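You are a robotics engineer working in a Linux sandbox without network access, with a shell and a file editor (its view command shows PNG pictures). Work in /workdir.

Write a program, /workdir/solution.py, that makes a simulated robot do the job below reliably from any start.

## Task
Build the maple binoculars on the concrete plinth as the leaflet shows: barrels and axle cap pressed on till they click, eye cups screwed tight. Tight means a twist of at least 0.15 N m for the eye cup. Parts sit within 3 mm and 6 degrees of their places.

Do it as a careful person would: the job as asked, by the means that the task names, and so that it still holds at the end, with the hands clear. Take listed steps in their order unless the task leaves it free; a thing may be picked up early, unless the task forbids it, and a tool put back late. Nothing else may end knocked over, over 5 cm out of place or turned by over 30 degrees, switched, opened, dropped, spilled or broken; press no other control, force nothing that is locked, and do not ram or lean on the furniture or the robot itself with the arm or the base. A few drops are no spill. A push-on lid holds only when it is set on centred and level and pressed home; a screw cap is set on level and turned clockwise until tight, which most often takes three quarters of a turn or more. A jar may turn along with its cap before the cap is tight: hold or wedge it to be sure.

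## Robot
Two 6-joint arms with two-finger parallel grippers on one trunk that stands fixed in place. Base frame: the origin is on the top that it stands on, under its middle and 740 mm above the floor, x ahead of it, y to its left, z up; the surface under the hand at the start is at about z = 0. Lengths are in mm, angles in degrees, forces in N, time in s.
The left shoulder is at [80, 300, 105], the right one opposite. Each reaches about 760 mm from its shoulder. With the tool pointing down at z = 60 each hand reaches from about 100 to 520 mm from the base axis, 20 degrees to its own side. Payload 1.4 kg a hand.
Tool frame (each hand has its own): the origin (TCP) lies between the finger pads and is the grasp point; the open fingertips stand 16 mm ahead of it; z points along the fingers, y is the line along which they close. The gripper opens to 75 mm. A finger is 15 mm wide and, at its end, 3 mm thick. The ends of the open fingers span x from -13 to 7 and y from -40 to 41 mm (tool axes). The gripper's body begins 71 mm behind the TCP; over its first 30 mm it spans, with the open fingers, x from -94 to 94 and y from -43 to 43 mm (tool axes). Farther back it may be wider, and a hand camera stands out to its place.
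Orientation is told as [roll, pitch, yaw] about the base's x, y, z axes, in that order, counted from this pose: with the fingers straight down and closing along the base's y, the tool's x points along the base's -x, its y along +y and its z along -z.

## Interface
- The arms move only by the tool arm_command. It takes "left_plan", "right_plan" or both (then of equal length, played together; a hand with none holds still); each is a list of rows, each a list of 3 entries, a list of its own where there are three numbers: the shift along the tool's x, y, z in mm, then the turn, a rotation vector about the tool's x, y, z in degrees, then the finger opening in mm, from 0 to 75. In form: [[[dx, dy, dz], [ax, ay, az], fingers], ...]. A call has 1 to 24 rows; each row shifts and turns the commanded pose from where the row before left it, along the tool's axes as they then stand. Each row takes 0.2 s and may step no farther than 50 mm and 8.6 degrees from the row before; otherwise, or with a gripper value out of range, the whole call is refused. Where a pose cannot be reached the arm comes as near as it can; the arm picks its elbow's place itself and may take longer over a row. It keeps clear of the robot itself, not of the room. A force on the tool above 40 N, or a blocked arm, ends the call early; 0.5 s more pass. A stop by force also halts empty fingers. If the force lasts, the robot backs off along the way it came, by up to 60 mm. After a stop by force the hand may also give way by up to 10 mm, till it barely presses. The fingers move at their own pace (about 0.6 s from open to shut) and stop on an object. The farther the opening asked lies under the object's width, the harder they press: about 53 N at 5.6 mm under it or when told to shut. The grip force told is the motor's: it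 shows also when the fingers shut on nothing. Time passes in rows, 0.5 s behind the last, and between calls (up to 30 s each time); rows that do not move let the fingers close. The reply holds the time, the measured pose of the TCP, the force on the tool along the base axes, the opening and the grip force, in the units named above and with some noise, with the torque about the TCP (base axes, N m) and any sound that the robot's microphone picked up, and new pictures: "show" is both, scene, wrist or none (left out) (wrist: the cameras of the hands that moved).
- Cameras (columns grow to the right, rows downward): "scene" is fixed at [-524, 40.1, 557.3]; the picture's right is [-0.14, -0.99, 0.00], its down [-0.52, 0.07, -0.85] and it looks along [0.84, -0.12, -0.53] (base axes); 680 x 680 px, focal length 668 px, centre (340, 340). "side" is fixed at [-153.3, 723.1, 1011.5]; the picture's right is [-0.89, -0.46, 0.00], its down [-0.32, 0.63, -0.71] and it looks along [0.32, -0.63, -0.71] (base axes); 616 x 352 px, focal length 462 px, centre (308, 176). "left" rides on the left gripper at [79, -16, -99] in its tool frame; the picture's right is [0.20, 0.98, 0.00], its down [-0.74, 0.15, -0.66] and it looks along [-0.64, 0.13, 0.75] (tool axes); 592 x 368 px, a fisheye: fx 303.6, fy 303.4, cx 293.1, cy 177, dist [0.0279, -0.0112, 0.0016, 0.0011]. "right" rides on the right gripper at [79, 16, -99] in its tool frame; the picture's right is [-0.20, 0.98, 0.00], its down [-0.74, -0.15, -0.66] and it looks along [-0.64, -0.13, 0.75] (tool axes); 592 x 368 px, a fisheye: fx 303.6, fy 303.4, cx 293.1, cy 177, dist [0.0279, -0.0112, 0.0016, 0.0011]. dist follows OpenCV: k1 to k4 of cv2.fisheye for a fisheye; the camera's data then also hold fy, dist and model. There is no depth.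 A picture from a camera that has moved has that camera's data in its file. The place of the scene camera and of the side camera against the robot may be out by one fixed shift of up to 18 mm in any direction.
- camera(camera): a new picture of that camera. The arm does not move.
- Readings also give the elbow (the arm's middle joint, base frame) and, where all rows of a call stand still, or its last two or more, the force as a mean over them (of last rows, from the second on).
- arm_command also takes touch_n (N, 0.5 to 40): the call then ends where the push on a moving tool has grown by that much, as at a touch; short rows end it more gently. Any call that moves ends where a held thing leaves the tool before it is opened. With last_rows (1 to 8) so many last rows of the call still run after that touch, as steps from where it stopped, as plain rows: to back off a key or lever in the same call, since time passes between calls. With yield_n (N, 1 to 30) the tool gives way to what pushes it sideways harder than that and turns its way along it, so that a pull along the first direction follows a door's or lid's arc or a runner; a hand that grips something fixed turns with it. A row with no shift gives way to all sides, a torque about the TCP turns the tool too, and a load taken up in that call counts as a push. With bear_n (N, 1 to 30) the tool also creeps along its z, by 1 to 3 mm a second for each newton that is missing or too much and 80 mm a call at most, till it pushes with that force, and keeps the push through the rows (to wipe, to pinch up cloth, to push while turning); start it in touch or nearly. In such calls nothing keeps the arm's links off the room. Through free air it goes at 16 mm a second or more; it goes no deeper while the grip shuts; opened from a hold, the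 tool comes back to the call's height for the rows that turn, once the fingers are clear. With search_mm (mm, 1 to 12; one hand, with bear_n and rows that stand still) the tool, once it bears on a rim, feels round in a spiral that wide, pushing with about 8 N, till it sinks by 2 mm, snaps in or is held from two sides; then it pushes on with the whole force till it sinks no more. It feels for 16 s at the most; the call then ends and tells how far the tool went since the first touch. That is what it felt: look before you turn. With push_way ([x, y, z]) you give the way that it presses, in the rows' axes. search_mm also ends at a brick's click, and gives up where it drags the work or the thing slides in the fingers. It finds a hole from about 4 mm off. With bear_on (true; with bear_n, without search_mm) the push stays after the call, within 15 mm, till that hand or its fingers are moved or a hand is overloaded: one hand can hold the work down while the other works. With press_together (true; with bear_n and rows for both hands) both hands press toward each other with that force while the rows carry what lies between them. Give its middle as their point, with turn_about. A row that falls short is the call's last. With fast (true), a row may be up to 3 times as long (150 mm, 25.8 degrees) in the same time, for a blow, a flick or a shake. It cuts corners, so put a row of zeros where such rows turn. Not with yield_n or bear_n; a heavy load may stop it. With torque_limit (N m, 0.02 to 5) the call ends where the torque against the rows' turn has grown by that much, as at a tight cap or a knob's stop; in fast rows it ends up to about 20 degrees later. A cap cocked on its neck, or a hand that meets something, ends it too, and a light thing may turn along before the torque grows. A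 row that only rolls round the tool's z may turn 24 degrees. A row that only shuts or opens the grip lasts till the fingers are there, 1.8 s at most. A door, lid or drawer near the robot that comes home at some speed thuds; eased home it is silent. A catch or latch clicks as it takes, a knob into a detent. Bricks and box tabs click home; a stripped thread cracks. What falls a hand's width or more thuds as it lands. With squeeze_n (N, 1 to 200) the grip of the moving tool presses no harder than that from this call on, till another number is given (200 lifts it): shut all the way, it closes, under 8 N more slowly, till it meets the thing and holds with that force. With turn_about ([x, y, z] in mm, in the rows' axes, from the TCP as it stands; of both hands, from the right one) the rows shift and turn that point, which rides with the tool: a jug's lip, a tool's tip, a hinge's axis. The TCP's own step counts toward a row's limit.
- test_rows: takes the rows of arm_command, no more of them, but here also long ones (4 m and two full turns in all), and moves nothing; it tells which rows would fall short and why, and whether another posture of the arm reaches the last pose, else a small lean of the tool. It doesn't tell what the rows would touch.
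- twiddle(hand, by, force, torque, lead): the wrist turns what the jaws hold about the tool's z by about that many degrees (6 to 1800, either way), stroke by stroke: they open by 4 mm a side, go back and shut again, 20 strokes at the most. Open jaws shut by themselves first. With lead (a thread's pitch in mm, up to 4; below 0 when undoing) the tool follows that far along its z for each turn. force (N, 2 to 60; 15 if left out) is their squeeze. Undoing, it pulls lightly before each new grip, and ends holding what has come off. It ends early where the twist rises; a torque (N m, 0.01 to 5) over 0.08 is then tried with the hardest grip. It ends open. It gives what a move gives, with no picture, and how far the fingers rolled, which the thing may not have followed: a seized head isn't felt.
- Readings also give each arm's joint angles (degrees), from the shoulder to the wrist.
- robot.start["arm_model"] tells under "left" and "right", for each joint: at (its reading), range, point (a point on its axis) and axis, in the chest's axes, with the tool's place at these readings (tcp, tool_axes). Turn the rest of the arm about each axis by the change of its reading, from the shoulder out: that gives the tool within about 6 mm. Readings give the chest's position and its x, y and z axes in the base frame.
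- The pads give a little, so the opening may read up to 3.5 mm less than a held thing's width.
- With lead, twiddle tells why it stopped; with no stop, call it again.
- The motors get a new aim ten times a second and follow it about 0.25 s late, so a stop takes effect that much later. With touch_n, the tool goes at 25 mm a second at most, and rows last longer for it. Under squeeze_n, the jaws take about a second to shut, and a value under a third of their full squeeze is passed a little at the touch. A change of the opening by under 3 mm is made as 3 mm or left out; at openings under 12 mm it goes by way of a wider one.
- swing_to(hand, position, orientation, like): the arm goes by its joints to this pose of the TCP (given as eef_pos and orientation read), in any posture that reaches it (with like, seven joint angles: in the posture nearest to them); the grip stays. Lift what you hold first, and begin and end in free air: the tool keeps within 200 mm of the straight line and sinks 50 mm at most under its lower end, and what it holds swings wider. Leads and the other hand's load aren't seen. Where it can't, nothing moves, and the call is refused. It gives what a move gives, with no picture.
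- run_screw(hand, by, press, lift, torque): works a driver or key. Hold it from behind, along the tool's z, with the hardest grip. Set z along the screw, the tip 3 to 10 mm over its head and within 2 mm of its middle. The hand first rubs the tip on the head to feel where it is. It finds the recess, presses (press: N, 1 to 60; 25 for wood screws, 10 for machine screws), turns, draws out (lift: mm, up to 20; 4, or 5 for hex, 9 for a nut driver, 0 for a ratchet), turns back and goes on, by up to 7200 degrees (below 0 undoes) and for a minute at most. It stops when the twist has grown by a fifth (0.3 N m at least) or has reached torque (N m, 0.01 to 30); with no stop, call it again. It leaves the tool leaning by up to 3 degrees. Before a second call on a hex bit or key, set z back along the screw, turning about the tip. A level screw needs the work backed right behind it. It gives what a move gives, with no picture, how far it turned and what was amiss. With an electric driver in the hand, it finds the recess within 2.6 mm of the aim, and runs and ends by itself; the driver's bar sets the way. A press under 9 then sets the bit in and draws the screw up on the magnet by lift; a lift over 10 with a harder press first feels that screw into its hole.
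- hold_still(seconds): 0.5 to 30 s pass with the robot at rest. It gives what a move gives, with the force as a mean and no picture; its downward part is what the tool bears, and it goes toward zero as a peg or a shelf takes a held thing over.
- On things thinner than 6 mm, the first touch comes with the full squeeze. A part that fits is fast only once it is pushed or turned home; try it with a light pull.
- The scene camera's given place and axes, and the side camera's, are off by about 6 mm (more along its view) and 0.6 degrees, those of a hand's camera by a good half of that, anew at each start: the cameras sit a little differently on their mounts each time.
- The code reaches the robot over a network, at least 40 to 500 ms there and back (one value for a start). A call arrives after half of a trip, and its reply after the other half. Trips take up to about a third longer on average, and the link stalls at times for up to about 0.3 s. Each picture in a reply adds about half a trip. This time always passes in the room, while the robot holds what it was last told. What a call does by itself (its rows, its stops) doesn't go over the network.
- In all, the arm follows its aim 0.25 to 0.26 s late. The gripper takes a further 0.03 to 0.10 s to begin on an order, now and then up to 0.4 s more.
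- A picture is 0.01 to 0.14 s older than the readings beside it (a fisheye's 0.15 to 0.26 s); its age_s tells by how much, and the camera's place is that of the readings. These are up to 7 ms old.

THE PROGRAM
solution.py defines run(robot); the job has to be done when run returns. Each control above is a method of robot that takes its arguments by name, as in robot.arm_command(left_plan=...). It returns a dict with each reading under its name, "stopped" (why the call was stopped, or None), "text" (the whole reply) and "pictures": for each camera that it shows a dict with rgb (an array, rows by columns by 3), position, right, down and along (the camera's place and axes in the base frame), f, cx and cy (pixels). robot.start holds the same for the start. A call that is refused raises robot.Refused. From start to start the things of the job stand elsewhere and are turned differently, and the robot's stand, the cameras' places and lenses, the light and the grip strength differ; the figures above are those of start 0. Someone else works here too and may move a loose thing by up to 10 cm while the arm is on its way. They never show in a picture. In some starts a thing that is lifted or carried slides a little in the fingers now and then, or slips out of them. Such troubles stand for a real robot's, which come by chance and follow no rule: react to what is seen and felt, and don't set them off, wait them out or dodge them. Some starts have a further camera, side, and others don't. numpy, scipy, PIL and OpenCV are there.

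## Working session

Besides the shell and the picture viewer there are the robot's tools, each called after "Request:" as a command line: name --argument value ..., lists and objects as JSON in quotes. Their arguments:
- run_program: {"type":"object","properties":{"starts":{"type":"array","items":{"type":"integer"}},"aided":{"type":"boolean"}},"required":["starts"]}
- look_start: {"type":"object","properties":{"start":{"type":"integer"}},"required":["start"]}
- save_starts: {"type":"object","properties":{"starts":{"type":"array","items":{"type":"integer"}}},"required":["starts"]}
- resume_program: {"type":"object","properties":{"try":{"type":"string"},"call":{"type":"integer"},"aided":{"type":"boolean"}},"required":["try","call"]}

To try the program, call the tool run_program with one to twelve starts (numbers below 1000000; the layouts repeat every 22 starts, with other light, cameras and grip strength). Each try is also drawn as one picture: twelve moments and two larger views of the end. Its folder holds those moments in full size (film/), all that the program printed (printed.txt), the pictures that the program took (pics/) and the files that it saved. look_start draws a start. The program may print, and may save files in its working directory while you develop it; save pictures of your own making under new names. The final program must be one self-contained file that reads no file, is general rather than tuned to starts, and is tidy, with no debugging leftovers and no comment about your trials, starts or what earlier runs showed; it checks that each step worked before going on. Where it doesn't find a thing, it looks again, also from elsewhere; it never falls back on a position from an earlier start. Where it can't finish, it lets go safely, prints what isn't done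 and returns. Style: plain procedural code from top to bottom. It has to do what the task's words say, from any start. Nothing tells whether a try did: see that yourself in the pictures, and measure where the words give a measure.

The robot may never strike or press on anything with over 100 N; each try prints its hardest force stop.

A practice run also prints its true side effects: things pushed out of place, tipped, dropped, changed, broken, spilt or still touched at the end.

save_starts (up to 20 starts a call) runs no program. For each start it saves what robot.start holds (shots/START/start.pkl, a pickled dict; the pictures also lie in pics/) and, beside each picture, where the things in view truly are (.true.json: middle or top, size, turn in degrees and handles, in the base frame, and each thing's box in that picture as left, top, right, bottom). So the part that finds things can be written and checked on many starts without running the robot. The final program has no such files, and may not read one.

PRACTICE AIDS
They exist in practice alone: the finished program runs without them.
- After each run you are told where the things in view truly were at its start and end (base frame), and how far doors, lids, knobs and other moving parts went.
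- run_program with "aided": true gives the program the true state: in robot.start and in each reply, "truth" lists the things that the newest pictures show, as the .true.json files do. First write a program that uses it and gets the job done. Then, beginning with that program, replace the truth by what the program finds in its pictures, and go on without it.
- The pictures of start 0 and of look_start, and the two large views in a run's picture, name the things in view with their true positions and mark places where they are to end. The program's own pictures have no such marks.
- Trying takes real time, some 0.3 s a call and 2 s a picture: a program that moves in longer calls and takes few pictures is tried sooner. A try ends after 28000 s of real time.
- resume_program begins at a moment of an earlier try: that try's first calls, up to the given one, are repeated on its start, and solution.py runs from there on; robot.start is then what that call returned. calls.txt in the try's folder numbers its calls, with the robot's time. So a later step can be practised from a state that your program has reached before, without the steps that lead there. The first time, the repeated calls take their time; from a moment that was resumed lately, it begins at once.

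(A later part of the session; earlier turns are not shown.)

```bash
cd /workdir; cat src/4_find.py src/5_move.py
```

```text
# ---------------------------------------------------------------- finding parts

def named(name):
    return [part for part in job.parts if part.name == name]


def lacking():
    return [name for name in SHAPES if len(named(name)) < (2 if name in PAIRED else 1)]


def add_part(name, pose):
    number = min(set(range(MOST_PARTS)) - {part.number for part in job.parts})
    part = Record(name=name, form=SHAPES[name], pose=pose, number=number, slot=slice(72 + 6 * number, 78 + 6 * number),
                  holder=None, built=False)
    job.parts.append(part)
    level = 0.15 if slant(pose) < 1 else 1.0
    reset_doubt(part, [40, 40, level, level, level, 10])
    return part


def forget(part):
    job.parts[:] = [other for other in job.parts if other is not part]
    set_doubt(part.slot, np.zeros(6))


def rests(name):
    """The poses in which a part is looked for, each with the period of its turn about the vertical."""
    form = SHAPES[name]
    found = [(np.eye(4), form.period)]
    if form.lying and (name == "barrel" or name in job.dropped):
        found.append((shift(z=form.lying[1]) @ turn(1, form.lying[0]), 360))
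    return found


def guesses(view, blob, name, blind):
    """The poses of a kind of part that cover a patch of colour best, each with its overlap."""
    form = SHAPES[name]
    rows, columns = np.nonzero(blob)
    centre, to_camera, found = np.array([columns.mean(), rows.mean()]), inv(view.pose), []
    for rest, period in rests(name):
        middle = apply(rest, np.vstack(form.body)).mean(0)
        aim = on_level(view, centre, middle[2])
        if norm(aim - view.pose[:3, 3]) > 30 * form.size:
            continue
        for yaw in range(0, max(period, 1), 12):
            pose = shift(*aim[:2]) @ turn(2, yaw) @ shift(*-middle[:2]) @ rest
            mask = silhouette(view, form.body, to_camera @ pose)
            moments = cv2.moments(mask & ~blind, True)
            if not 0.5 < moments["m00"] / len(rows) < 2:
                continue
            pose[:3, 3] += aim - on_level(view, np.array([moments["m10"], moments["m01"]]) / moments["m00"], middle[2])
            mask = silhouette(view, form.body, to_camera @ pose)
            whole, mask = cv2.countNonZero(mask), mask & ~blind
            if cv2.countNonZero(mask) > 0.6 * whole:
                found.append((cv2.countNonZero(mask & blob) / cv2.countNonZero(mask | blob), name, pose))
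    return sorted(found, key=lambda guess: -guess[0])[:3]


def table_round(view, mask, blind):
    """The share of bare table in a band round a mask."""
    around = (cv2.dilate(mask, np.ones((13, 13))) > cv2.dilate(mask, np.ones((7, 7)))) & (blind == 0)
    return np.mean(view.colours[around] == COLOUR_INDEX["table"]) if around.any() else 0


def identify(view, blob, colour, blind):
    """Adds the part that a patch of colour shows, if it plainly shows one that is lacking."""
    found = [guess for name, form in SHAPES.items() if form.colour == colour
             for guess in guesses(view, blob, name, blind) if guess[0] > 0.6]
    if not found or not any(name in lacking() for _, name, _ in found):
        return
    scored = []
    for overlap, name, pose in found:
        part = add_part(name, pose)
        fit = try_part(view, part, farthest=3)
        forget(part)
        if fit and fit.share > 0.55:
            scored.append((overlap + fit.share, name, view.pose @ fit.pose, pose, fit))
    if not scored:
        return
    score, name, _, pose, fit = max(scored, key=lambda entry: entry[0])
    rival = max([entry[0] for entry in scored if entry[1] != name], default=0)
    on_table = table_round(view, silhouette(view, SHAPES[name].body, fit.pose), blind) > 0.55
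    if name in lacking() and on_table and score > 1.35 and score > rival + 0.12:
        use_fit(view, add_part(name, pose), fit)


def patches(view):
    """The patches of colour that stand alone on the table and may be lacking parts, and where nothing can be told."""
    blind = view.hand.copy()
    for thing in job.parts + job.leaflet:
        if in_picture(view, thing):
            blind |= cv2.dilate(silhouette(view, thing.form.hulls, seen_pose(view, thing)), np.ones((5, 5)))
    found = []
    for colour in sorted({SHAPES[name].colour for name in lacking()}):
        mask = (view.colours == COLOUR_INDEX[colour]).astype(np.uint8) & ~blind
        mask = cv2.morphologyEx(mask, cv2.MORPH_OPEN, np.ones((3, 3)))
        for contour in cv2.findContours(mask, cv2.RETR_EXTERNAL, cv2.CHAIN_APPROX_SIMPLE)[0]:
            if within(view, contour[:, 0], 1).mean() > 0.8:
                blob = cv2.drawContours(np.zeros_like(blind), [contour], 0, 1, -1)
                if table_round(view, blob, blind) > 0.4:
                    found.append(Record(area=cv2.countNonZero(blob), colour=colour, blob=blob, pixel=contour.mean(0)[0]))
    return sorted(found, key=lambda patch: -patch.area), blind


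def discover(view):
    """Looks in a hand's picture for the parts that are not known yet, the large patches first."""
    found, blind = patches(view)
    for patch in found:
        if patch.area > 60:
            identify(view, patch.blob, patch.colour, blind)


# ---------------------------------------------------------------- keeping clear

BOARD_WIDTH, BOARD_LENGTH, BOARD_LEAN = 422, 303, 30
BOARD = shape("grey", [solid(0, BOARD_LENGTH + 4, 1, x=(0, 30), y=BOARD_WIDTH / 2)])
STAND = shape("grey", [solid(0, 60, 1, x=(40, 192), y=BOARD_WIDTH / 2), solid(60, 200, 1, x=(120, 192), y=BOARD_WIDTH / 2)])
POST = shape("grey", [solid(0, 40, 54), solid(40, 90, 44)])
POLE = shape("grey", [solid(0, 600, 30)])
ARM_BASE = shape("grey", [solid(0, 6, 5, x=(-45, 45), y=100), solid(6, 150, 50)])
OWN_CIRCLE = 300  # no wall stands this near to an arm's base
TALLEST_PART = 78
ROOM = 14  # kept round the hand and what it carries on their way


def fixture(form, pose):
    return Record(form=form, pose=pose, holder=None)


def held_by(arm):
    return next((part for part in job.parts if part.holder is arm), None)


def arm_balls(arm, joints, opening, laden=True):
    """Centres, radii, and the number of those that go with the hand, for an array of postures."""
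    poses = chain(true_base(arm), joints)
    hand = arm.balls[:, :4] + np.outer(arm.balls[:, 4], [0, opening / 2, 0, 0])
    part = held_by(arm)
    if part and laden:
        hand = np.vstack([hand, np.c_[apply(mount(arm) @ part.pose, part.form.balls[:, :3]), part.form.balls[:, 3]]])
    groups = [(6, hand)] + list(LINK_BALLS.items())
    return (np.concatenate([apply(poses[:, link], balls[:, :3]) for link, balls in groups], 1),
            np.concatenate([balls[:, 3] for _, balls in groups]), len(hand))


def clearance(arm, joints, opening, ignore=(), laden=True):
    """For each posture, the least room between the arm and all else; 40 stands for plenty."""
    centres, radii, in_hand = arm_balls(arm, joints, opening, laden)
    room = np.minimum(centres[..., 2] - radii + np.where(radii < 6, 8, 0), 40)
    to_wall = (job.walls[:, 2] - centres[..., :2] @ job.walls[:, :2].T).min(-1)
    room = np.minimum(room, np.maximum(to_wall, OWN_CIRCLE - norm(centres[..., :2] - arm.base[:2, 3], axis=-1)) - radii)
    own = centres[:, :in_hand, None] - centres[:, None, in_hand:in_hand + len(LINK_BALLS[1]):2]
    room[:, :in_hand] = np.minimum(room[:, :in_hand], norm(own, axis=-1).min(-1) - radii[:in_hand] - 45)
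    squares = (centres ** 2).sum(-1)
    for thing in job.parts + job.fixtures + job.leaflet:
        if thing.holder or any(thing is other for other in ignore):
            continue
        middle = apply(thing.pose, thing.form.middle)
        near = squares - 2 * centres @ middle + middle @ middle < (thing.form.size + radii + 30) ** 2
        if thing.form is ARM_BASE and norm(thing.pose[:3, 3] - arm.base[:3, 3]) < 1:
            near[:, in_hand:] = False
        if near.any():
            distance = distance_to(thing.form.layers, apply(inv(thing.pose), centres[near]))
            room[near] = np.minimum(room[near], distance - radii[np.nonzero(near)[1]])
    other = other_arm(arm)
    far, far_radii, _ = arm_balls(other, other.rest[None], 75, False)
    far, far_radii, big = far[0, far_radii > 3], far_radii[far_radii > 3], radii > 3
    apart = np.sqrt(np.abs(squares[:, big, None] - 2 * centres[:, big] @ far.T + (far ** 2).sum(1))) - far_radii
    room[:, big] = np.minimum(room[:, big], apart.min(-1) - radii[big] - 40)
    return room.min(1)


def lowest(arm, joints):
    """For each posture, the height of the lowest point of the hand and what it carries."""
    centres, radii, in_hand = arm_balls(arm, joints, 75)
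    return (centres[:, :in_hand, 2] - radii[:in_hand]).min(1)


def other_arm(arm):
    return next(other for other in job.arms.values() if other is not arm)


STRIDE = np.array([3.5, 3.5, 3.5, 6, 6, 7.5])  # degrees of each joint for a row


def between(start, end, pace=1.0):
    """The postures from start (left out) to end, at most pace strides apart."""
    count = int(np.abs((end - start) / STRIDE).max() / pace) + 1
    return np.linspace(start, end, count + 1)[1:]


def route(arm, start, goal, opening):
    """Postures that lead from start to goal without touching anything, above the loose parts where the ends allow."""
    at_ends = clearance(arm, np.array([start, goal]), opening)
    floor = min(TALLEST_PART + 5, lowest(arm, np.array([start, goal])).min() - 5)

    def clear(a, b):
        for pace in (2, 0.35):
            path = between(a, b, pace)
            off_ends = [np.abs((path - end) / STRIDE).max(1) for end in (start, goal)]
            need = np.min([np.full(len(path), ROOM)] + [room - 2 + off for room, off in zip(at_ends, off_ends)], 0)
            if lowest(arm, path).min() < floor or (clearance(arm, path, opening) < need).any():
                return False
        return True

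    if clear(start, goal):
        return [goal]
    leaving, arriving = [], []
    for scatter in (1, 2, 4, 7):
        share = job.random.uniform(-0.1, 1.1, (150, 1)).clip(0, 1)
        stops = start + share * (goal - start) + scatter * (
            job.random.normal(size=(150, 6)) * [3, 5, 5, 6, 5, 8] + [0, -5, 0, 0, 0, 0])
        stops = stops[(slack(arm, stops) > 4) & (lowest(arm, stops) > floor)]
        stops = stops[clearance(arm, stops, opening) > ROOM + 5] if len(stops) else stops
        for stop in sorted(stops, key=lambda s: norm((s - start) / STRIDE) + norm((s - goal) / STRIDE))[:25]:
            from_start, to_goal = clear(start, stop), clear(stop, goal)
            if from_start and to_goal:
                return [stop, goal]
            leaving += [stop] * from_start
            arriving += [stop] * to_goal
        pairs = sorted(itertools.product(leaving, arriving), key=lambda pair: norm((pair[0] - pair[1]) / STRIDE))
        for first, second in pairs[:25]:
            if clear(first, second):
                return [first, second, goal]
    raise Trouble(f"the {arm.name} arm finds no free way")


# ---------------------------------------------------------------- moving

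# A joint with friction trails its command by this much when it goes down (first row) or up.
LAG = np.array([[-0.4, -0.9, -1.35, -1.2, -1.1, -0.75], [0.45, 1.15, 0.8, 1.1, 1.1, 0.95]])


def reading(reply, arm):
    roll, pitch, yaw = reply[arm.name + "_orientation"]
    return shift(*reply[arm.name + "_eef_pos"]) @ turn(2, yaw) @ turn(1, pitch) @ turn(0, roll) @ DOWN


def take_readings(reply):
    for arm in job.arms.values():
        read = solve(arm.base, reading(reply, arm))
        if np.isfinite(read).all():
            arm.read = read
        arm.width = reply[arm.name + "_gripper_width"]
        if arm.aim is not None:
            arm.lean = np.clip((arm.aim - arm.read - arm.lag.mean(0)) / (0.4 * np.ptp(arm.lag, axis=0)), -1, 1)
    return reply


def anchor(arm):
    """Rows count from the commanded pose, which is unknown after a stop: this sets it where the arm stands."""
    pose = chain(arm.base, arm.read)[6]
    level = pose @ DOWN
    angles = [np.arctan2(level[2, 1], level[2, 2]), -np.arcsin(level[2, 0]), np.arctan2(level[1, 0], level[0, 0])]
    arm.aim, arm.way = arm.read.copy(), np.zeros(6)
    take_readings(job.robot.swing_to(hand=arm.name, position=pose[:3, 3].tolist(),
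                                     orientation=(np.array(angles) / DEG).tolist()))


def command(arm, aims, **options):
    """Plays commanded joint angles as rows. Gives the reply; where it ended early, arm.aim is None."""
    poses = [chain(arm.base, arm.aim)[6]]
    for start, end in zip([arm.aim] + aims, aims):
        step = gap(poses[-1], chain(arm.base, end)[6])
        count = int(max(norm(step[:3]) / 42, norm(step[3:]) / 8)) + 1
        poses += list(chain(arm.base, np.linspace(start, end, count + 1)[1:])[:, 6])
    steps = [inv(a) @ b for a, b in zip(poses, poses[1:])]
    rows = [[step[:3, 3].tolist(), rotvec(step).tolist(), arm.opening] for step in steps]
    arm.aim = aims[-1].copy()
    for first in range(0, len(rows), 24):
        reply = job.robot.arm_command(**{arm.name + "_plan": rows[first:first + 24]}, **options)
        if reply["stopped"] or any("out of reach" in key for key in reply):
            arm.aim = None
            return take_readings(reply)
    return take_readings(reply)


def drive(arm, path, **options):
    """Moves through true postures, leading each joint by its lag."""
    if arm.aim is None:
        anchor(arm)
    joints, start, aims = np.arange(6), posture(arm), []
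    trail, before, way = arm.aim - arm.read, start, np.zeros(6)
    for point in path:
        moving = np.abs(point - before) > 0.02
        way, before = np.where(moving, np.sign(point - before), way), np.where(moving, point, before)
        trail = np.where(way == 0, trail, arm.lag[(way > 0).astype(int), joints])
        read = before - joint_error(arm, before, np.where(way == 0, arm.lean, way))
        aims.append(np.clip(read + trail, LOWEST + 0.2, HIGHEST - 0.2))
    arm.way = np.where(way == 0, arm.way, way)
    return command(arm, aims + aims[-1:], **options), way


def free_move(arm, path):
    """A move that meets nothing, and so shows how far the joints lag."""
    reply, way = drive(arm, path)
    if arm.aim is None:
        raise Trouble(f"the {arm.name} arm was stopped on its way")
    for j in np.flatnonzero(way):
        row = int(way[j] > 0)
        arm.lag[row, j] += 0.25 * np.clip(arm.aim[j] - arm.read[j] - arm.lag[row, j], -0.4, 0.4)
    return reply


def travel(arm, goal):
    path, start = [], posture(arm)
    for stop in route(arm, start, goal, max(arm.width, 0 if held_by(arm) else arm.opening)):
        ease = np.linspace(0, 1, int(1.3 * len(between(start, stop))) + 2)[1:, None]
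        path += list(start + (stop - start) * (1 - np.cos(np.pi * ease)) / 2)
        start = stop
    free_move(arm, path)


def way_out(arm, joints, direction, distance):
    """Postures that take the fingertips along a direction, leaning the hand where a joint is at its limit."""
    base, weights, path = true_base(arm), np.array([1, 1, 1, 1.5, 1.5, 1.5]), []
    low, high = LOWEST + 2 + arm.error[ZERO], HIGHEST - 2 + arm.error[ZERO]
    start = chain(base, joints)[6] @ shift(z=10)
    for along in np.linspace(0, distance, int(np.ceil(distance / 10)) + 1)[1:]:
        for _ in range(3):
            poses = chain(base, joints)
            tips = poses[6] @ shift(z=10)
            miss = gap(tips, shift(*direction * along) @ start) * weights
            rates = jacobian(poses, tips[:3, 3]) * weights[:, None]
            for _ in range(2):
                change = np.linalg.solve(rates.T @ rates + 0.2 * np.eye(6), rates.T @ miss)
                rates = rates * ~(((joints >= high) & (change > 0)) | ((joints <= low) & (change < 0)))
            joints = np.clip(joints + change, np.minimum(low, joints), np.maximum(high, joints))
        path.append(joints)


def straight(arm, tool, pace=10):
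    """The postures on the straight way to a tool pose, pace mm apart."""
    start = tool_pose(arm)
    step = gap(start, tool)
    count = int(max(norm(step[:3]), 2 * norm(step[3:])) / pace) + 1
    path = solve(true_base(arm), np.array([nudge(start, step * (k + 1) / count) for k in range(count)]))
    if slack(arm, path).min() < -1:
        raise Trouble(f"the {arm.name} arm cannot go straight there")
    return path


def inch(arm, change, rows=2):
    """A small step of some joints. One that goes on as it last went needs no new lead."""
    way = np.sign(change)
    lead = arm.lag.mean(0) + 0.45 * way * np.ptp(arm.lag, axis=0) - arm.error[PLAY] * (way - arm.lean)
    aim = np.where((way == 0) | (way == arm.way), arm.aim, arm.read + lead) + change
    arm.way = np.where(way == 0, arm.way, way)
    return command(arm, list(np.linspace(arm.aim, np.clip(aim, LOWEST + 0.2, HIGHEST - 0.2), rows + 1)[1:]) + [aim])


JOINT_SETS = grid(*[(0, 1)] * 6)[1:]


def settle(arm, point, goal, weights, tries=6):
    """Inches a point of the hand (a pose in the tool's axes) to its goal, till the weighted miss is under 1.

    Joints move in jerks, the more so when they turn back, so each step uses the set of joints that promises most.
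    """
    for attempt in range(tries + 1):
        poses = chain(true_base(arm), posture(arm))
        now = poses[6] @ point
        miss = weights @ gap(now, goal)
        if norm(miss) < 1 or attempt == tries or arm.aim is None:
            return norm(miss)
        rates = weights @ jacobian(poses, now[:3, 3])
        used = rates * JOINT_SETS[:, None]
        changes = np.linalg.solve(used.transpose(0, 2, 1) @ used + 0.1 * np.eye(6), (miss @ used)[..., None])[..., 0]
        jerks = np.where(np.sign(changes) == arm.way, 0.1, 0.2) * JOINT_SETS * norm(rates, axis=0)
        beyond = slack(arm, posture(arm) + changes) < 0.5
        cost = norm(miss - changes @ rates.T, axis=1) ** 2 + norm(jerks, axis=1) ** 2 + 100 * beyond
        inch(arm, changes[cost.argmin()])


def set_fingers(arm, opening, squeeze=200):
    if arm.aim is None:
        anchor(arm)
    arm.opening = float(np.clip(opening, 0, 75))
    return command(arm, [arm.aim], squeeze_n=squeeze)


def look(arm):
    """Takes a picture with the hand's camera and learns all that it shows."""
    view = new_view(job.robot.camera(camera=arm.name)["pictures"][arm.name], arm.name)
    arm.read = view.read
    absorb(view)
    if lacking():
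        discover(view)
    return view
```

```bash
cd /workdir; cat src/6_survey.py src/7_hand.py
```

```text
# ---------------------------------------------------------------- the table

CELL = 8
CELL_AXES = np.arange(-300, 1100, CELL), np.arange(-1000, 900, CELL)
CELLS = grid(*CELL_AXES, [0])
MAP_SHAPE = tuple(len(axis) for axis in CELL_AXES)


def cell_colours(view, z=0):
    """The colour that each cell of the table shows at the height z (-1 if it is not in view), and its pixel."""
    pixels = project(view, apply(inv(view.pose), CELLS + z * UP))
    open_to = within(view, pixels, 2) & (sample(view.hand, pixels) == 0)
    return np.where(open_to, sample(view.colours, pixels).astype(int), -1), pixels


def bare_cells(view):
    colours, pixels = cell_colours(view)
    plain = cv2.erode((view.colours == COLOUR_INDEX["table"]).astype(np.uint8), np.ones((3, 3)))
    return (colours >= 0) & (sample(plain, pixels) > 0) & (norm(CELLS - view.pose[:3, 3], axis=1) < 4 * view.pose[2, 3])


def map_table(views):
    """Outlines the table top. Its sides that face away from the robot count as walls."""
    bare = np.any([bare_cells(view) for view in views], 0).reshape(MAP_SHAPE).astype(np.uint8)
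    _, labels, sizes, _ = cv2.connectedComponentsWithStats(cv2.morphologyEx(bare, cv2.MORPH_OPEN, np.ones((4, 4))))
    cells = CELLS[((labels > 0) & (sizes[labels, 4] > 0.1 * sizes[1:, 4].max())).ravel(), :2]
    sides = ConvexHull(cells).equations
    job.inland = -(CELLS[:, :2] @ sides[:, :2].T + sides[:, 2]).max(1)
    job.walls = sides[sides[:, 0] > -0.3] * [1, 1, -1] + [0, 0, 30]


def board_pose(x, y, yaw):
    return shift(x, y) @ turn(2, yaw) @ turn(1, BOARD_LEAN)


def find_leaflet(views):
    """Places the leaflet's board where the pictures show white on it and bare table round its foot."""
    def evidence(z):
        white, bare = np.zeros((2, len(CELLS)), np.float32)
        for view in views:
            colours, pixels = cell_colours(view, z)
            bright = 2 * np.log(sample(view.tone[..., 1], pixels)) > view.light + 0.25
            white += (colours > 0) & (colours <= COLOUR_INDEX["concrete"]) & bright
            bare += colours == COLOUR_INDEX["table"]
        return (np.minimum(white, 3) / 3 - 3 * np.minimum(bare, 2) / 2).reshape(MAP_SHAPE), np.minimum(bare, 1).reshape(MAP_SHAPE)

    across = np.linspace(-0.48, 0.48, 13) * BOARD_WIDTH
    probes = [(evidence(z)[0], grid([z * np.tan(BOARD_LEAN * DEG) + 4], across)) for z in (10, 60, 120, 190, 250)]
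    around = np.vstack([grid([-8, -24], across), grid([10, 40], np.array([-1, 1]) * (BOARD_WIDTH / 2 + 12))])
    probes.append((evidence(0)[1], around))
    best = (-np.inf, None)
    for yaw in np.arange(-80, 80, 1.5):
        score = np.zeros(MAP_SHAPE, np.float32)
        for image, points in probes:
            for step in np.round(points @ turn(2, yaw)[:2, :2].T / CELL).astype(int):
                score += np.roll(image, -step, (0, 1))
        score = np.where(job.inland > 0, score.ravel(), -np.inf)
        if score.max() > best[0]:
            best = (score.max(), (*CELLS[score.argmax(), :2], yaw))
    x, y, yaw = best[1]
    job.leaflet = [fixture(BOARD, board_pose(x, y, yaw)), fixture(STAND, shift(x, y) @ turn(2, yaw))]


def open_cells(margin, ignore=()):
    """The cells of the table top that lie at least this far from its edge and from all that stands on it."""
    cells = job.inland > margin
    for thing in job.parts + job.fixtures + job.leaflet:
        if not thing.holder and not any(thing is other for other in ignore):
            for z in (5, 25):
                cells[cells] = distance_to(thing.form.layers, apply(inv(thing.pose), CELLS[cells] + z * UP)) > margin
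    return cells


# ---------------------------------------------------------------- looking round

def outlook(arm, azimuth, radius, z, tilt, aside=0, roll=0):
    """Postures with the hand at a place round the arm's base. Angles count towards the robot's middle."""
    inward = -np.sign(arm.base[1, 3])
    hand = turn(1, -np.asarray(tilt)) @ DOWN @ turn(0, inward * np.asarray(aside)) @ turn(2, inward * np.asarray(roll))
    hand[..., 0, 3], hand[..., 2, 3] = radius, z
    return solve(np.eye(4), turn(2, inward * np.asarray(azimuth)) @ hand)


def park(arm):
    """Draws the arm back over its own base."""
    rests = outlook(arm, np.array([0, -20, -40, 20]), 150, 165, 5)
    arm.rest = rests[np.argmax(np.minimum(clearance(arm, rests, 75), 25))]
    if np.abs(arm.rest - posture(arm)).max() > 3:
        travel(arm, arm.rest)


def draw_back(arm):
    """The first move, when nothing is known of the room: straight back towards the base."""
    arm.rest = np.r_[posture(arm)[0], outlook(arm, 0, 150, 165, 5)[1:]]
    free_move(arm, between(posture(arm), arm.rest))


def look_round(arm):
    """Pictures from close to the arm's base, turned every way so that its errors show."""
    views = []
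    for place in ((25, 175, 160, 5, 0, 0), (40, 190, 190, 20, 10, 15), (60, 165, 150, 0, 0, -15),
                  (80, 200, 200, 25, -10, 10), (50, 215, 230, 35, 15, 40), (30, 160, 150, 0, -20, -35),
                  (5, 140, 135, -10, 0, 0), (-10, 210, 220, 30, 0, -25), (-40, 170, 170, 10, 15, 20)):
        goal = outlook(arm, *place)
        if slack(arm, goal) > 2 and clearance(arm, goal[None], 75)[0] > ROOM and lowest(arm, goal[None])[0] > TALLEST_PART + 10:
            travel(arm, goal)
            views.append(look(arm))
    park(arm)
    return views


def survey():
    """Learns each arm's errors on its own map of the parts, then makes one map from all the pictures."""
    views = []
    for arm in job.arms.values():
        draw_back(arm)
    for arm in job.arms.values():
        views += look_round(arm)
        for part in list(job.parts):
            forget(part)
    job.doubt *= 2
    for view in views + views:
        absorb(view)
        discover(view)
    fixed = [new_view(picture, name) for name, picture in job.robot.start["pictures"].items() if name not in job.arms]
    map_table(views + fixed)
    find_leaflet(views)
    job.surveyed = True
    search(views + fixed)


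def best_outlooks(weights):
    """Arms and free postures from which a picture shows most of the weighted cells well, the best first."""
    chosen = job.random.choice(len(CELLS), 200, p=weights / weights.sum())
    found = []
    for arm in job.arms.values():
        places = grid(np.arange(-75, 110, 15), np.arange(130, 660, 55), (125, 170, 230), (-15, 5, 25, 45), (0,), (-45, 0, 45))
        goals = outlook(arm, *places.T)
        goals = goals[slack(arm, goals) > 4]
        tools = tool_pose(arm, goals)
        gain = well_seen(arm.view, apply(inv(tools @ mount(arm)), CELLS[chosen])).sum(1)
        gain *= tools[:, 1, 3] * np.sign(arm.base[1, 3]) > -60
        gain /= 1 + np.abs((goals - posture(arm)) / STRIDE).max(1) / 60 + 0.5 * (arm is not job.working)
        order = np.argsort(-gain)[:400]
        order = order[(clearance(arm, goals[order], 75) > 25) & (lowest(arm, goals[order]) > TALLEST_PART + 15)][:4]
        found += [(gain[i], arm, goals[i]) for i in order]
    return [entry[1:] for entry in sorted(found, key=lambda entry: -entry[0])]


def well_seen(view, seen):
    """How good a picture gives of points in the camera's axes, from 0 to 1."""
    pixels = project(view, seen)
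    open_to = within(view, pixels, 25) & (sample(cv2.dilate(view.hand, np.ones((31, 31))), pixels) == 0)
    return open_to * np.clip((400 - norm(seen, axis=-1)) / 150, 0, 1)


def hints(view):
    """How strongly each cell is suggested by a patch of about the size and colour of a lacking part."""
    strength = np.zeros(len(CELLS))
    for patch in patches(view)[0]:
        spot = on_level(view, patch.pixel, 8)
        size = np.sqrt(patch.area / np.pi) * norm(spot - view.pose[:3, 3]) / view.focal[0]
        if any(SHAPES[name].colour == patch.colour and 0.35 < size / SHAPES[name].size < 1.3 for name in lacking()):
            strength += np.exp(-(norm(CELLS - spot, axis=1) / 25) ** 2)
    return strength


def search(views, near=None, tries=25):
    """Looks where the pictures hint at a part or have not shown bare table, till no part is lacking."""
    interest = np.ones(len(CELLS)) if near is None else 0.01 + np.exp(-(norm(CELLS[:, :2] - near[:2], axis=1) / 120) ** 2)
    interest *= np.min([norm(CELLS - arm.base[:3, 3], axis=1) for arm in job.arms.values()], 0) < 760
    hinted = [(view, hints(view)) for view in views if lacking()]
    for view in views:
        interest *= np.where(bare_cells(view), 0.05 if view.arm else 0.3, 1)
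    for _ in range(tries):
        if not lacking():
            return
        weights = (interest + 30 * sum(strength for _, strength in hinted)) * open_cells(15)
        for arm, goal in best_outlooks(weights):
            try:
                take_over(arm)
                arm.opening = 75.0
                travel(arm, goal)
            except Trouble:
                continue
            known = lacking()
            view = look(arm)
            left = np.where(bare_cells(view), 0.03, 1 - 0.7 * well_seen(view, apply(inv(view.pose), CELLS)))
            interest *= left
            hinted = [(old, strength * left * (lacking() == known or hints(old) > 0.01)) for old, strength in hinted]
            hinted.append((view, 0.3 * left * hints(view)))
            break
    if lacking():
        raise Trouble("not found: " + ", ".join(lacking()))


def take_over(arm):
    """Gets the other arm out of the way of this one."""
    if job.working is not arm:
        park(other_arm(arm))
    job.working = arm


# ---------------------------------------------------------------- ways to hold a part

PINCH = shift(0.7, 0, 10)  # the point between the pads that is put on a part's axis
ALL_ROUND = np.arange(0, 360, 15)
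TILTS = (-36, -24, -12, 0, 10, 17, 25, 35, 44, 49)


def site(width, tips, x=0, yaws=ALL_ROUND, cost=0):
    """A place to grip an upright part: its width there, the fingertips' height, and the ways the hand may face."""
    return Record(width=width, tips=tips, x=x, yaws=yaws, cost=cost)


SITES = {
    "lens hood": [site(55.4, 13)],
    "lens": [site(40.8, 6)],
    "barrel": [site(15.6, 54.5)],
    "bridge": [site(41.8, 1.5, yaws=(0, 180)), site(6.6, 35, cost=4)],
    "prism housing": [site(47.6, 10, yaws=(-15, 0, 15, 165, 180, 195)), site(6.6, 38, x=20, cost=4)],
    "yoke": [site(29.8, 1.5, x=x, yaws=(0, 180), cost=abs(x) / 8) for x in (0, -14, 14, -29, 29)],
    "focus ring": [site(25.8, 2)],
    "dioptre ring": [site(25.8, 2)],
    "axle cap": [site(16, 2)],
    "long eyepiece": [site(24, 7)],
    "short eyepiece": [site(24, 2)],
    "eye cup": [site(30.4, 4)],
}


def lies(part):
    return slant(world_pose(part)) > 45


def grips(part, pose):
    """The ways to grip a part that rests at this pose, in groups of one width: tool poses in the part's axes."""
    groups = []
    if slant(pose) > 45:
        yaws, tilts = grid((0, 180), np.arange(-40, 56, 5)).T
        z = 16 if part.name == "barrel" else part.form.height / 2
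        level = inv(pose) @ shift(*apply(pose, z * UP)) @ turn(2, heading(pose[:, 2]))
        width = -2 * side_distance(next(layer for layer in part.form.layers if layer.z1 > z), z * UP)
        return [Record(tools=level @ pointing(yaws, tilts) @ inv(PINCH), tilts=tilts, width=width, cost=0)]
    for place in SITES[part.name]:
        yaws, tilts = grid(place.yaws, TILTS).T
        tools = shift(place.x) @ pointing(yaws, tilts) @ inv(PINCH)
        tools[:, 2, 3] += place.tips + 6 * np.cos(tilts * DEG) + 6.3 * np.abs(np.sin(tilts * DEG))
        groups.append(Record(tools=tools, tilts=tilts, width=place.width, cost=place.cost + ((tilts - 10) / 20) ** 2))
    return groups


def wide(width):
    return min(width + 18, 75)


def away(tools):
    """The direction in which the hand comes and goes."""
    return unit(UP - tools[..., :3, 2])


def hand_cost(arm, tools, opening, rise=0, ignore=()):
    """How awkward it is for the hand to stand at these poses, to come down on them by rise, and to leave them."""
    poses = np.stack([tools] * 4)
    poses[1:, :, 2, 3] += np.array([3, 3, 3 + rise])[:, None]
    poses[2, :, :3, 3] += 25 * away(tools)
    joints = solve(true_base(arm), poses)
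    margin, room = slack(arm, joints).min(0), np.zeros(len(tools))
    for stage in joints[1:4 if rise else 3]:
        fine = np.flatnonzero((margin > 2) & (room >= 0))
        if len(fine):
            clear = clearance(arm, stage[fine], opening, ignore, laden=False)
            room[fine] = np.where(clear < 3, -1, np.maximum(room[fine], 20 / np.maximum(clear, 3)))
    return np.where((margin > 2) & (room >= 0), room + 12 / np.maximum(margin, 2), np.inf)


def best_grip(arm, part, pose, goals, rise=0):
    """The easiest way for the arm to take a part from a pose to one of the goals, or None."""
    best = None
    for group in grips(part, pose):
        cost = group.cost + hand_cost(arm, pose @ group.tools, wide(group.width), ignore=[part])
        if np.isinf(cost).all():
            continue
        putting = np.min([hand_cost(arm, goal @ group.tools, group.width + 8, rise, [part]) for goal in goals], 0)
        if part.form.period == 0:
            putting = np.where(group.tilts == group.tilts[:, None], putting, np.inf).min(1)
        cost = cost + putting
        if cost.min() < (best.cost if best else np.inf):
            best = Record(tool=group.tools[cost.argmin()], width=group.width, cost=cost.min())
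    return best


# ---------------------------------------------------------------- taking and leaving

def in_hand(part):
    """A held part's pose in the tool's axes."""
    return mount(part.holder) @ part.pose


def way_off(arm, joints, direction, ignore=(), laden=True):
    """Postures that lead from these joints along a direction into free air, or as far as there is room."""
    path = way_out(arm, joints, direction, 120)
    room = clearance(arm, np.vstack([joints, path]), arm.opening, ignore, laden)
    free = (clearance(arm, path, arm.opening, (), laden) > ROOM + 6) & (lowest(arm, path) > TALLEST_PART + 10)
    cramped = room[2:] < min(room[:2].min() - 1, 8)
    return path[:np.argmax(np.r_[free[:-1] | cramped, True]) + 1]


def leave(arm):
    """Takes the hand from where it has worked into free air."""
    free_move(arm, way_off(arm, posture(arm), UP if held_by(arm) else away(tool_pose(arm))))


def sight(arm, part):
    """Looks at a loose part, which has to be there."""
    before = part.pose
    if part.number not in look(arm).seen or all(other is not part for other in job.parts):
        forget(part)
        raise Trouble(f"the {part.name} is not where it was")
    if norm(gap(before, part.pose)[:3]) > 12:
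        raise Trouble(f"the {part.name} has moved")


def weighing(axes, tolerances):
    """Weights for a miss, from tolerances along and about these axes."""
    return block_diag(axes[:3, :3].T, axes[:3, :3].T) / np.array(tolerances, float)[:, None]


def pick(arm, part, grip):
    """Grips a part, measures how it sits in the hand, and lifts it."""
    def way_in():
        tool = part.pose @ grip.tool
        joints = solve(true_base(arm), tool)
        if slack(arm, joints) < 0:
            raise Trouble(f"the {part.name} is out of reach")
        return way_off(arm, joints, away(tool), [part])

    take_over(arm)
    arm.opening = wide(grip.width)
    travel(arm, way_in()[-1])
    sight(arm, part)
    free_move(arm, way_in()[::-1])
    sight(arm, part)
    tool = part.pose @ grip.tool
    drive(arm, straight(arm, shift(z=2) @ tool, 4))
    if settle(arm, PINCH, tool @ PINCH, weighing(turn(2, heading(tool[:, 1])), [1.5, 1.2, 0.8, 1.5, 1.2, 2])) > 3:
        raise Trouble(f"the hand does not get round the {part.name}")
    set_fingers(arm, 0)
    if not grip.width - 5 < arm.width < grip.width + 2:
        add_doubt(part, [5, 5, 0, 0, 0, 10])
        set_fingers(arm, wide(grip.width))
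        raise Trouble(f"the grip on the {part.name} has failed")
    arm.opening = max(grip.width - 10, 0)
    tool = tool_pose(arm)
    part.pose = shift(*tool[:2, 1] * (tool[:3, 1] @ (tool - part.pose @ grip.tool)[:3, 3])) @ part.pose
    add_doubt(part, [1, 1, 0.1, 0.7, 0.7, 3])
    view = look(arm)
    by_state = seen_by_state(view, part)
    doubt = by_state @ job.doubt @ by_state.T
    part.pose, part.holder, part.width = seen_pose(view, part), arm, arm.width
    set_doubt(part.slot, np.zeros(6))
    job.doubt[part.slot, part.slot] = doubt
    leave(arm)


def check_hold(arm):
    """Looks, and makes sure that the part is still in the hand."""
    part = held_by(arm)
    if arm.width < part.width - 3:
        job.dropped.add(part.name)
        forget(part)
        raise Trouble(f"the {part.name} has slipped out")
    return look(arm)


def let_go(arm, pose=None):
    """Opens the hand. The part is expected to come to rest at this pose, or where it is."""
    part = held_by(arm)
    part.pose, part.holder = world_pose(part) if pose is None else pose, None
    reset_doubt(part, [1, 1, 0.7, 1, 1, 2])
    set_fingers(arm, part.width + 10)
```

```bash
cd /workdir; cat src/8_build.py src/9_run.py dev/hooks.py dev/t1.py dev/t2.py dev/dv.py
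```

```text
# ---------------------------------------------------------------- the leaflet

def leaflet_steps(plinth):
    """The steps in their order. Sides count from the plinth's label: -1 is left, 1 is right.

    A part goes over or into its guides (a step, and x and z of the guide's top) till it lies on its bed.
    """
    steps = []

    def step(name, guides, bed, level, side=0):
        steps.append(Record(name=name, guides=guides, bed=bed, level=level, side=side, part=None))
        return steps[-1]

    base, sides = Record(part=plinth), (-1, 1)
    hoods = {side: step("lens hood", [(base, side * BARREL_X, 31.2)], base, 21.9) for side in sides}
    for side in sides:
        step("lens", [(hoods[side], 0, 31.8)], hoods[side], 24.4)
    pegs = {side: (step("barrel", [(hoods[side], 0, 31.8)], hoods[side], 24.4), 0, 74.5) for side in sides}
    bridge = step("bridge", [pegs[-1], pegs[1]], pegs[-1][0], 52.5)
    pins = {side: (step("prism housing", [pegs[side]], bridge, 8.8, side), 20, 77.4) for side in sides}
    yoke = step("yoke", [pins[-1], pins[1]], pins[-1][0], 31.2)
    focus = step("focus ring", [(bridge, 0, 72.1)], yoke, 9.7)
    dioptre = step("dioptre ring", [pins[1]], yoke, 9.7)
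    step("axle cap", [(bridge, 0, 72.1)], focus, 11.9)
    left = step("long eyepiece", [pins[-1]], yoke, 9.7)
    right = step("short eyepiece", [pins[1]], dioptre, 11.0)
    step("eye cup", [pins[-1]], left, 25.4)
    step("eye cup", [pins[1]], right, 13.2)
    return steps


def standing(step):
    return step.part.pose if step.part else seat(step)[0]


def seat(step):
    """Where a step's part belongs, as the parts under it now stand, and how far above that it meets its guides."""
    tops = np.array([apply(standing(guide), np.array([x, 0, z])) for guide, x, z in step.guides])
    bed = standing(step.bed)
    facing = heading(tops[1] - tops[0]) if len(tops) > 1 else heading(bed[:, 0]) + 180 * (step.side > 0)
    level = (bed @ [*apply(inv(bed), tops.mean(0))[:2], step.level, 1])[2]
    return shift(*tops.mean(0)[:2], level) @ turn(2, facing), tops[:, 2].max() - level


def spins(form, spacing=360):
    """The turns about its own axis that leave a part looking alike."""
    return turn(2, np.arange(0, 360, form.period or spacing))


DROP = {"lens": 3}  # let go this far above the seat, as the fingers cannot follow
HOVER = 3


def grip_for(step, arm, part, pose):
    place, depth = seat(step)
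    return best_grip(arm, part, pose, shift(z=DROP.get(part.name, 0)) @ place @ spins(part.form), depth + 12)


# ---------------------------------------------------------------- putting a part on

def best_spin(arm, step):
    """How to turn the held part about its axis so that the hand has the most room at the seat."""
    part = held_by(arm)
    (place, depth), options = seat(step), spins(part.form, 10)
    tools = shift(z=DROP.get(part.name, 0)) @ place @ options @ inv(in_hand(part))
    cost = hand_cost(arm, tools, part.width + 10, depth + 10)
    if np.isinf(cost).all():
        raise Trouble(f"the {part.name} cannot be put on as it is held")
    return options[np.argmin(cost + np.nan_to_num(np.abs(solve(true_base(arm), tools)[:, 5]) / 60))]


def height_over(part, step):
    return world_pose(part)[2, 3] - seat(step)[0][2, 3]


def line_up(arm, step, spin, aside):
    """Holds the part just over its guides, so that lowering the shoulder alone takes it in."""
    part = held_by(arm)
    turning = {0: 6, 180: 0.35, 360: 0.8}[part.form.period]
    for _ in range(4):
        check_hold(arm)
        place, depth = seat(step)
        entry = shift(*aside, depth - 1) @ place @ spin
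        sweep = jacobian(chain(true_base(arm), posture(arm)), entry[:3, 3])[:, 1]
        sweep = sweep / sweep[2]
        weights = weighing(np.eye(4), [0.35, 0.35, 1.5, 0.8, 0.8, turning]) @ (
            np.eye(6) - np.outer(sweep * [1, 1, 0, 1, 1, 1], np.eye(6)[2]))
        goal = nudge(entry, sweep * (HOVER + 1))
        if norm(weights @ gap(world_pose(part), goal)) < 1.2:
            break
        settle(arm, in_hand(part), goal, weights)


def dip(arm, distance):
    """Lowers the held part by the shoulder alone, which is the one move that stirs no other joint."""
    rate = jacobian(chain(true_base(arm), posture(arm)), world_pose(held_by(arm))[:3, 3])[2, 1]
    inch(arm, np.eye(6)[1] * -distance / rate, 3)


def bring_over(arm, step):
    """Carries the held part to just above its guides. Gives its turn about its axis."""
    part, spin = held_by(arm), best_spin(arm, step)

    def over(height):
        place, depth = seat(step)
        return shift(z=depth + height) @ place @ spin @ inv(in_hand(part))

    travel(arm, way_off(arm, solve(true_base(arm), over(10)), UP)[-1])
    check_hold(arm)
    free_move(arm, straight(arm, over(HOVER + 3), 6))
    return spin


def engage(arm, step, spin):
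    part = held_by(arm)
    for aside in [(0, 0)] * 3:
        line_up(arm, step, spin, aside)
        depth = seat(step)[1]
        for _ in range(3):
            dip(arm, min(height_over(part, step) - depth + 4, 4 + HOVER))
            if height_over(part, step) < depth - 2.5:
                return
        dip(arm, -HOVER - 1)
    raise Trouble(f"the {part.name} does not go on")


def slide_home(arm, step, spin):
    part = held_by(arm)
    goal = DROP.get(part.name, 0)
    drive(arm, straight(arm, shift(z=goal) @ seat(step)[0] @ spin @ inv(in_hand(part)), 4))
    for _ in range(4):
        before = height_over(part, step)
        if before < goal + 0.3:
            break
        dip(arm, 3)


def put_on(arm, step):
    part = held_by(arm)
    spin = bring_over(arm, step)
    engage(arm, step, spin)
    slide_home(arm, step, spin)
    let_go(arm, seat(step)[0])
    part.built, step.part = True, part
    leave(arm)
    look(arm)


# ---------------------------------------------------------------- the job

MOST_PARTS = 20


def begin(robot):
    start = robot.start
    vars(job).clear()
    vars(job).update(robot=robot, arms={}, parts=[], leaflet=[], dropped=set(), table_colour={}, working=None,
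                     walls=np.array([[1.0, 0, -2000]]), surveyed=False,
                     doubt=np.zeros((72 + 6 * MOST_PARTS,) * 2), random=np.random.default_rng(0))
    job.fixtures = [fixture(POST, shift()), fixture(POLE, shift(z=55) @ turn(1, -19))]
    for i, (name, y) in enumerate((("right", -300), ("left", 300))):
        model = start["arm_model"][name]
        left, _, right = np.linalg.svd(np.array(model["tool_axes"]).T)
        tool = shift(*model["tcp"]) @ shift(z=105.1)
        tool[:3, :3] = left @ right
        camera = inv(tool) @ picture_pose(start["pictures"][name])
        arm = Record(name=name, base=shift(60, y), mount=camera, balls=hand_balls(camera[:3, 3]),
                     slot=slice(36 * i, 36 * i + 36), error=ERROR_MEAN.copy(), lag=LAG.copy(), aim=None,
                     lean=np.zeros(6), way=np.zeros(6), opening=75.0)
        set_doubt(arm.slot, ERROR_SPREAD)
        job.arms[name] = arm
        job.fixtures.append(fixture(ARM_BASE, arm.base))
    take_readings(start)
    for arm in job.arms.values():
        arm.view = new_view(start["pictures"][arm.name], arm.name)
"""Development hooks: wraps functions of the solution's namespace for logging. Not part of the final program."""
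import sys,pickle,time,json,os,traceback;sys.path.insert(0,'/workdir/dev')
from dv import *
import types
class NS:
    def __init__(s,g): s.__dict__=g
def out(*a): print(*a,file=open('log.txt','a'))
class Proxy:
    def __init__(s,robot): s._r=robot;s.start=robot.start;s.n=0;s.pics=0;s.clock=robot.start.get('clock',0);s.last=robot.start;s.rgb=None;s.notes=[];s.truth=None
    def __getattr__(s,name):
        f=getattr(s._r,name)
        def call(**kw):
            s.n+=1
            try: r=f(**kw)
            except Exception as e: out('   #%d %s REFUSED %s'%(s.n,name,e));s.notes.append('#%d refused %s'%(s.n,str(e)[:80]));raise
            pickle.dump((s.n,name,kw,{k:v for k,v in r.items() if k!='pictures'}),open('log.pkl','ab'))
            if 'clock' in r: s.clock=r['clock'];s.last=r
            if name=='camera': s.pics+=1;s.pic=list(r['pictures'].values())[0];s.rgb=s.pic['rgb'];s.truth=r.get('truth')
            ex=[l for l in r['text'].split('\n') if l and not l.startswith(('left_','right_','clock','chest','right joints','left joints','picture','Picture','truth'))]
            if name not in('camera',) and (ex or r['stopped']):
                t='#%d %s %s'%(s.n,r['stopped'] or '',' | '.join(ex)[:300]);out('   !!',t)
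                if 'leant' in t or r['stopped']: s.notes.append(t[:120])
            return r
        return call
SKIP=('robot',)
def install(g,robot,save=True,trace=()):
    S=NS(g);P=Proxy(robot);t0=time.time();H=types.SimpleNamespace(S=S,P=P,tag='',looks=0,verbose=True,out=out,depth=0)
    def say(*a): out('[%d]'%P.n+' '*H.depth,*a)
    H.say=say
    def snap(name):
        d={k:v for k,v in vars(S.job).items() if k not in SKIP}
        forms={id(v):k for k,v in list(S.SHAPES.items())+[(k,v) for k,v in g.items() if isinstance(v,types.SimpleNamespace) and hasattr(v,'layers')]}
        class Pk(pickle.Pickler):
            def persistent_id(s,o): return forms.get(id(o))
        os.makedirs('st',exist_ok=True);Pk(open(f'st/{P.n:04d}_{name}.pkl','wb')).dump((P.n,d))
    H.snap=snap
    def load(path):
        class Un(pickle.Unpickler):
            def persistent_load(s,k): return S.SHAPES.get(k) or g[k]
        n,d=Un(open(glob.glob('/workdir/runs/'+path+'*')[0],'rb')).load();vars(S.job).clear();vars(S.job).update(d);S.job.robot=P;P.n=n
    H.load=load
    look=g['look']
    def look2(arm,*a,**k):
        H.looks+=1
        if save:
            pre=dict(arm=arm.name,lean=arm.lean,width=arm.width,errors={n:a_.error.copy() for n,a_ in S.job.arms.items()},doubt=S.job.doubt.astype(np.float32),call=P.n+1,
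                     parts=[{**vars(p),'form':None,'holder':p.holder and p.holder.name} for p in S.job.parts],mounts={n:a_.mount for n,a_ in S.job.arms.items()})
        h=S.held_by(arm);hp=h and h.pose
        v=look(arm,*a,**k)
        if save:
            os.makedirs('ov',exist_ok=True);pre['pic']={k:x for k,x in P.pic.items() if k!='rgb'};pre['png']=cv2.imencode('.png',P.rgb)[1];pre['truth']=P.truth
            pickle.dump(pre,open('ov/%04d.pkl'%P.n,'wb'))
            im=overlay(S,v,P.rgb,1.5);cv2.putText(im,'%d %s %s'%(P.n,arm.name,H.tag),(3,14),0,.5,(0,255,255));cv2.imwrite('ov/%04d.jpg'%P.n,im,[1,90])
        t=''
        if h:
            M=np.kron(np.eye(2),S.mount(arm)[:3,:3]);t='HELD lost'
            if h.number in v.seen: t='HELD %d%% step %s'%(100*v.seen[h.number].share,M@v.seen[h.number].step)+(' SLID' if S.norm(S.gap(hp,h.pose))>1e-9 else '')
        if H.verbose: say('look',arm.name[0],len(S.job.parts),t,' '.join('%s%d:%.0f'%(q.name.split()[-1][:3],q.number,100*v.seen[q.number].share) for q in S.job.parts if q.number in v.seen and (q.built or q.number==0 or S.norm(v.seen[q.number].pose[:3,3])<200)))
        return v
    g['look']=look2
    def parts():
        for q in sorted(S.job.parts,key=lambda q:q.name): w=S.world_pose(q);out('   ',q.number,q.name,w[:3,3],'slant %.1f'%S.slant(w),'yaw %.0f'%S.heading(w[:,2 if S.slant(w)>45 else 0]),'built'*q.built)
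    H.parts=parts
    def wrap(name,before=None,after=None,snapshot=False):
        if name not in g: return
        f=g[name]
        def w(*a,**k):
            if snapshot: snap(name)
            if before: say(name,before(*a,**k))
            H.depth+=1
            try: r=f(*a,**k)
            finally: H.depth-=1
            if after: say(name,'->',after(r,*a,**k))
            return r
        g[name]=w
    H.wrap=wrap
    def rel(arm):
        p=S.held_by(arm);st=getattr(H,'step',None)
        if not p or not st: return ''
        pl,d=S.seat(st);e=S.gap(pl,S.world_pose(p));w=S.world_pose(p)
        return 'xy %s over-top %.1f over-seat %.1f tilt %s yaw %.1f F %s w %.1f'%(e[:2],e[2]-d,e[2],w[:2,2]/S.DEG,S.wrap(S.heading(w[:,0])-S.heading(pl[:,0]),p.form.period or 1e-9),P.last[arm.name+'_force'],arm.width)
    H.rel=rel
    def st(arm,step,*a,**k): H.step=step;H.tag=step.name;return step.name
    def pk(arm,part,grip):
        H.tag='pick '+part.name;H.step=None;T=part.pose@grip.tool
        return '%s %s%d at %s w %.0f cost %.1f tilt %.0f q %s'%(arm.name,part.name,part.number,part.pose[:3,3],grip.width,grip.cost,-np.arcsin(T[2,0])/S.DEG,S.solve(S.true_base(arm),T).round())
    wrap('pick',pk,lambda r,arm,part,grip:'width %.1f in hand off plan %s'%(arm.width,S.gap(S.inv(grip.tool),S.in_hand(part))),True)
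    wrap('put_on',st,None,True)
    wrap('engage',st,lambda r,arm,*a,**k:rel(arm),True)
    for n in('dip','slide_home','line_up','press_home'): wrap(n,None,lambda r,arm,*a,**k:rel(arm))
    f_settle=g['settle']
    def settle(arm,point,goal,weights,*a,**k):
        n=P.n;m0=S.gap(S.tool_pose(arm)@point,goal);r=f_settle(arm,point,goal,weights,*a,**k)
        say('settle %d steps'%(P.n-n),m0,'->',S.gap(S.tool_pose(arm)@point,goal),'%.1f'%r);return r
    g['settle']=settle
    f_inch=g['inch']
    def inch(arm,change,*a,**k):
        q=arm.read.copy();w=arm.way.copy();l=arm.aim-arm.read;r=f_inch(arm,change,*a,**k)
        pickle.dump((P.n,H.tag,q,w,l,change,arm.read-q,None if arm.aim is None else arm.aim-arm.read,arm.lag.copy()),open('inch.pkl','ab'));return r
    g['inch']=inch
    def finish():
        print('calls',P.n,'looks',H.looks,'real %.0f cpu %.0f'%(time.time()-t0,time.process_time()),P.notes[:8])
    H.finish=finish
    return H
def run(robot):
    import sys,time;sys.path.insert(0,'/workdir/dev');import hooks
    H=hooks.install(globals(),robot)
    begin(H.P)
    try:
        survey();job.steps=leaflet_steps(named('plinth')[0]);H.snap('survey');H.parts()
        for step in job.steps[:4]:
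            found=[(g.cost,arm,part,g) for arm in job.arms.values() for part in named(step.name) if not part.built for g in [grip_for(step,arm,part,part.pose)] if g]
            _,arm,part,g=min(found,key=lambda e:e[0])
            pick(arm,part,g);put_on(arm,step)
            H.say('PLACED',gap(seat(step)[0],part.pose))
    except Exception: hooks.out(hooks.traceback.format_exc());print(hooks.traceback.format_exc()[-300:])
    H.snap('end');H.finish()
def run(robot):
    import sys,time;sys.path.insert(0,'/workdir/dev');import hooks
    H=hooks.install(globals(),robot);H.load('016_start9/st/0074');arm=job.arms['right'];step=job.steps[0];H.step=step
    def q(): j=H.P.last['right_joint angles'];return np.array([j[0],j[1],j[3],j[4],j[5]-90,j[6]])
    aim=arm.aim.copy();aim[1]-=1.5;back=np.array([1.8,-3.2,-3.2,3.2,3.0,2.5]);sg=np.sign(back)
    for mode in 'ABC':
        R=[]
        for k in range(7):
            a=aim;r=[]
            tail={'A':[a],'B':[a]*16,'C':[a+np.eye(6)[5]*.2*(i%2) for i in range(15)]+[a]}[mode]
            command(arm,[a+back,a+back]+list(np.linspace(a+back,a,3)[1:])+tail);r.append((q()-aim)*sg)
            for i in range(5 if mode=='A' else 2):
                command(arm,[a]);r.append((q()-aim)*sg)
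            R.append(r)
        R=np.array(R);H.out(mode,'mean\n',R.mean(0),'\nstd\n',R.std(0,ddof=1),'\n',R[:,:,1].round(1).tolist(),'\n',R[:,:,3].round(1).tolist())
    H.finish()
import sys,pickle,time,json,glob;sys.path.insert(0,'/workdir/dev')
import numpy as np,cv2
from sheet import sheet,bright
np.set_printoptions(precision=2,suppress=True,linewidth=200)
def overlay(S,view,rgb,sc=1.5,crop=None,parts=None):
    im=cv2.resize(bright(rgb[...,::-1]),None,fx=sc,fy=sc,interpolation=cv2.INTER_CUBIC)
    for p in (parts or S.job.parts):
        if p.holder not in (None,view.arm) or not S.in_picture(view,p): continue
        A=S.seen_pose(view,p);P,_=S.visible_edges(view,p,A)
        for u in (S.project(view,S.apply(A,P))+.5)*sc-.5:
            im[min(int(u[1]+.5),im.shape[0]-1),min(int(u[0]+.5),im.shape[1]-1)]=(0,255,255) if p.number in view.seen else (255,0,255)
    for c in cv2.findContours(view.hand,cv2.RETR_LIST,cv2.CHAIN_APPROX_SIMPLE)[0]: cv2.polylines(im,[(c*sc).astype(np.int32)],True,(255,128,0))
    if crop: im=im[int(crop[1]*sc):int(crop[3]*sc),int(crop[0]*sc):int(crop[2]*sc)]
    return np.ascontiguousarray(im[::-1,::-1])
PAL=np.array([(60,140,60),(150,150,150),(200,230,230),(110,190,240),(30,60,130),(0,0,255),(255,80,0),(0,220,255),(160,120,60),(0,0,0)],np.uint8)
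def cmap(view): return np.ascontiguousarray(PAL[view.colours][::-1,::-1])
def things(s):
    th={}
    for f in sorted(glob.glob(f'/workdir/shots/{s%22}/pics/*.true.json')):
        for t in json.load(open(f))['things']: th[(t['name'],tuple(t['centre']))]=t
    return list(th.values())
def log(run):
    out=[];f=open(f'/workdir/runs/{run}/log.pkl','rb')
    try:
        while True: out.append(pickle.load(f))
    except EOFError: return out
def recs(f):
    out=[];f=open(f,'rb')
    try:
        while True: out.append(pickle.load(f))
    except EOFError: return out
def show(run,nums,cols=2,crop=None,sc=1,name='a'):
    ims=[]
    for n in nums:
        im=cv2.imread(f'/workdir/runs/{run}/ov/{n:04d}.jpg')
        if crop: im=im[crop[1]:crop[3],crop[0]:crop[2]].copy();cv2.putText(im,str(n),(3,14),0,.5,(0,255,255))
        ims.append(cv2.resize(im,None,fx=sc,fy=sc,interpolation=cv2.INTER_CUBIC))
    sheet(ims,cols,f'/workdir/v/{name}.png')
```

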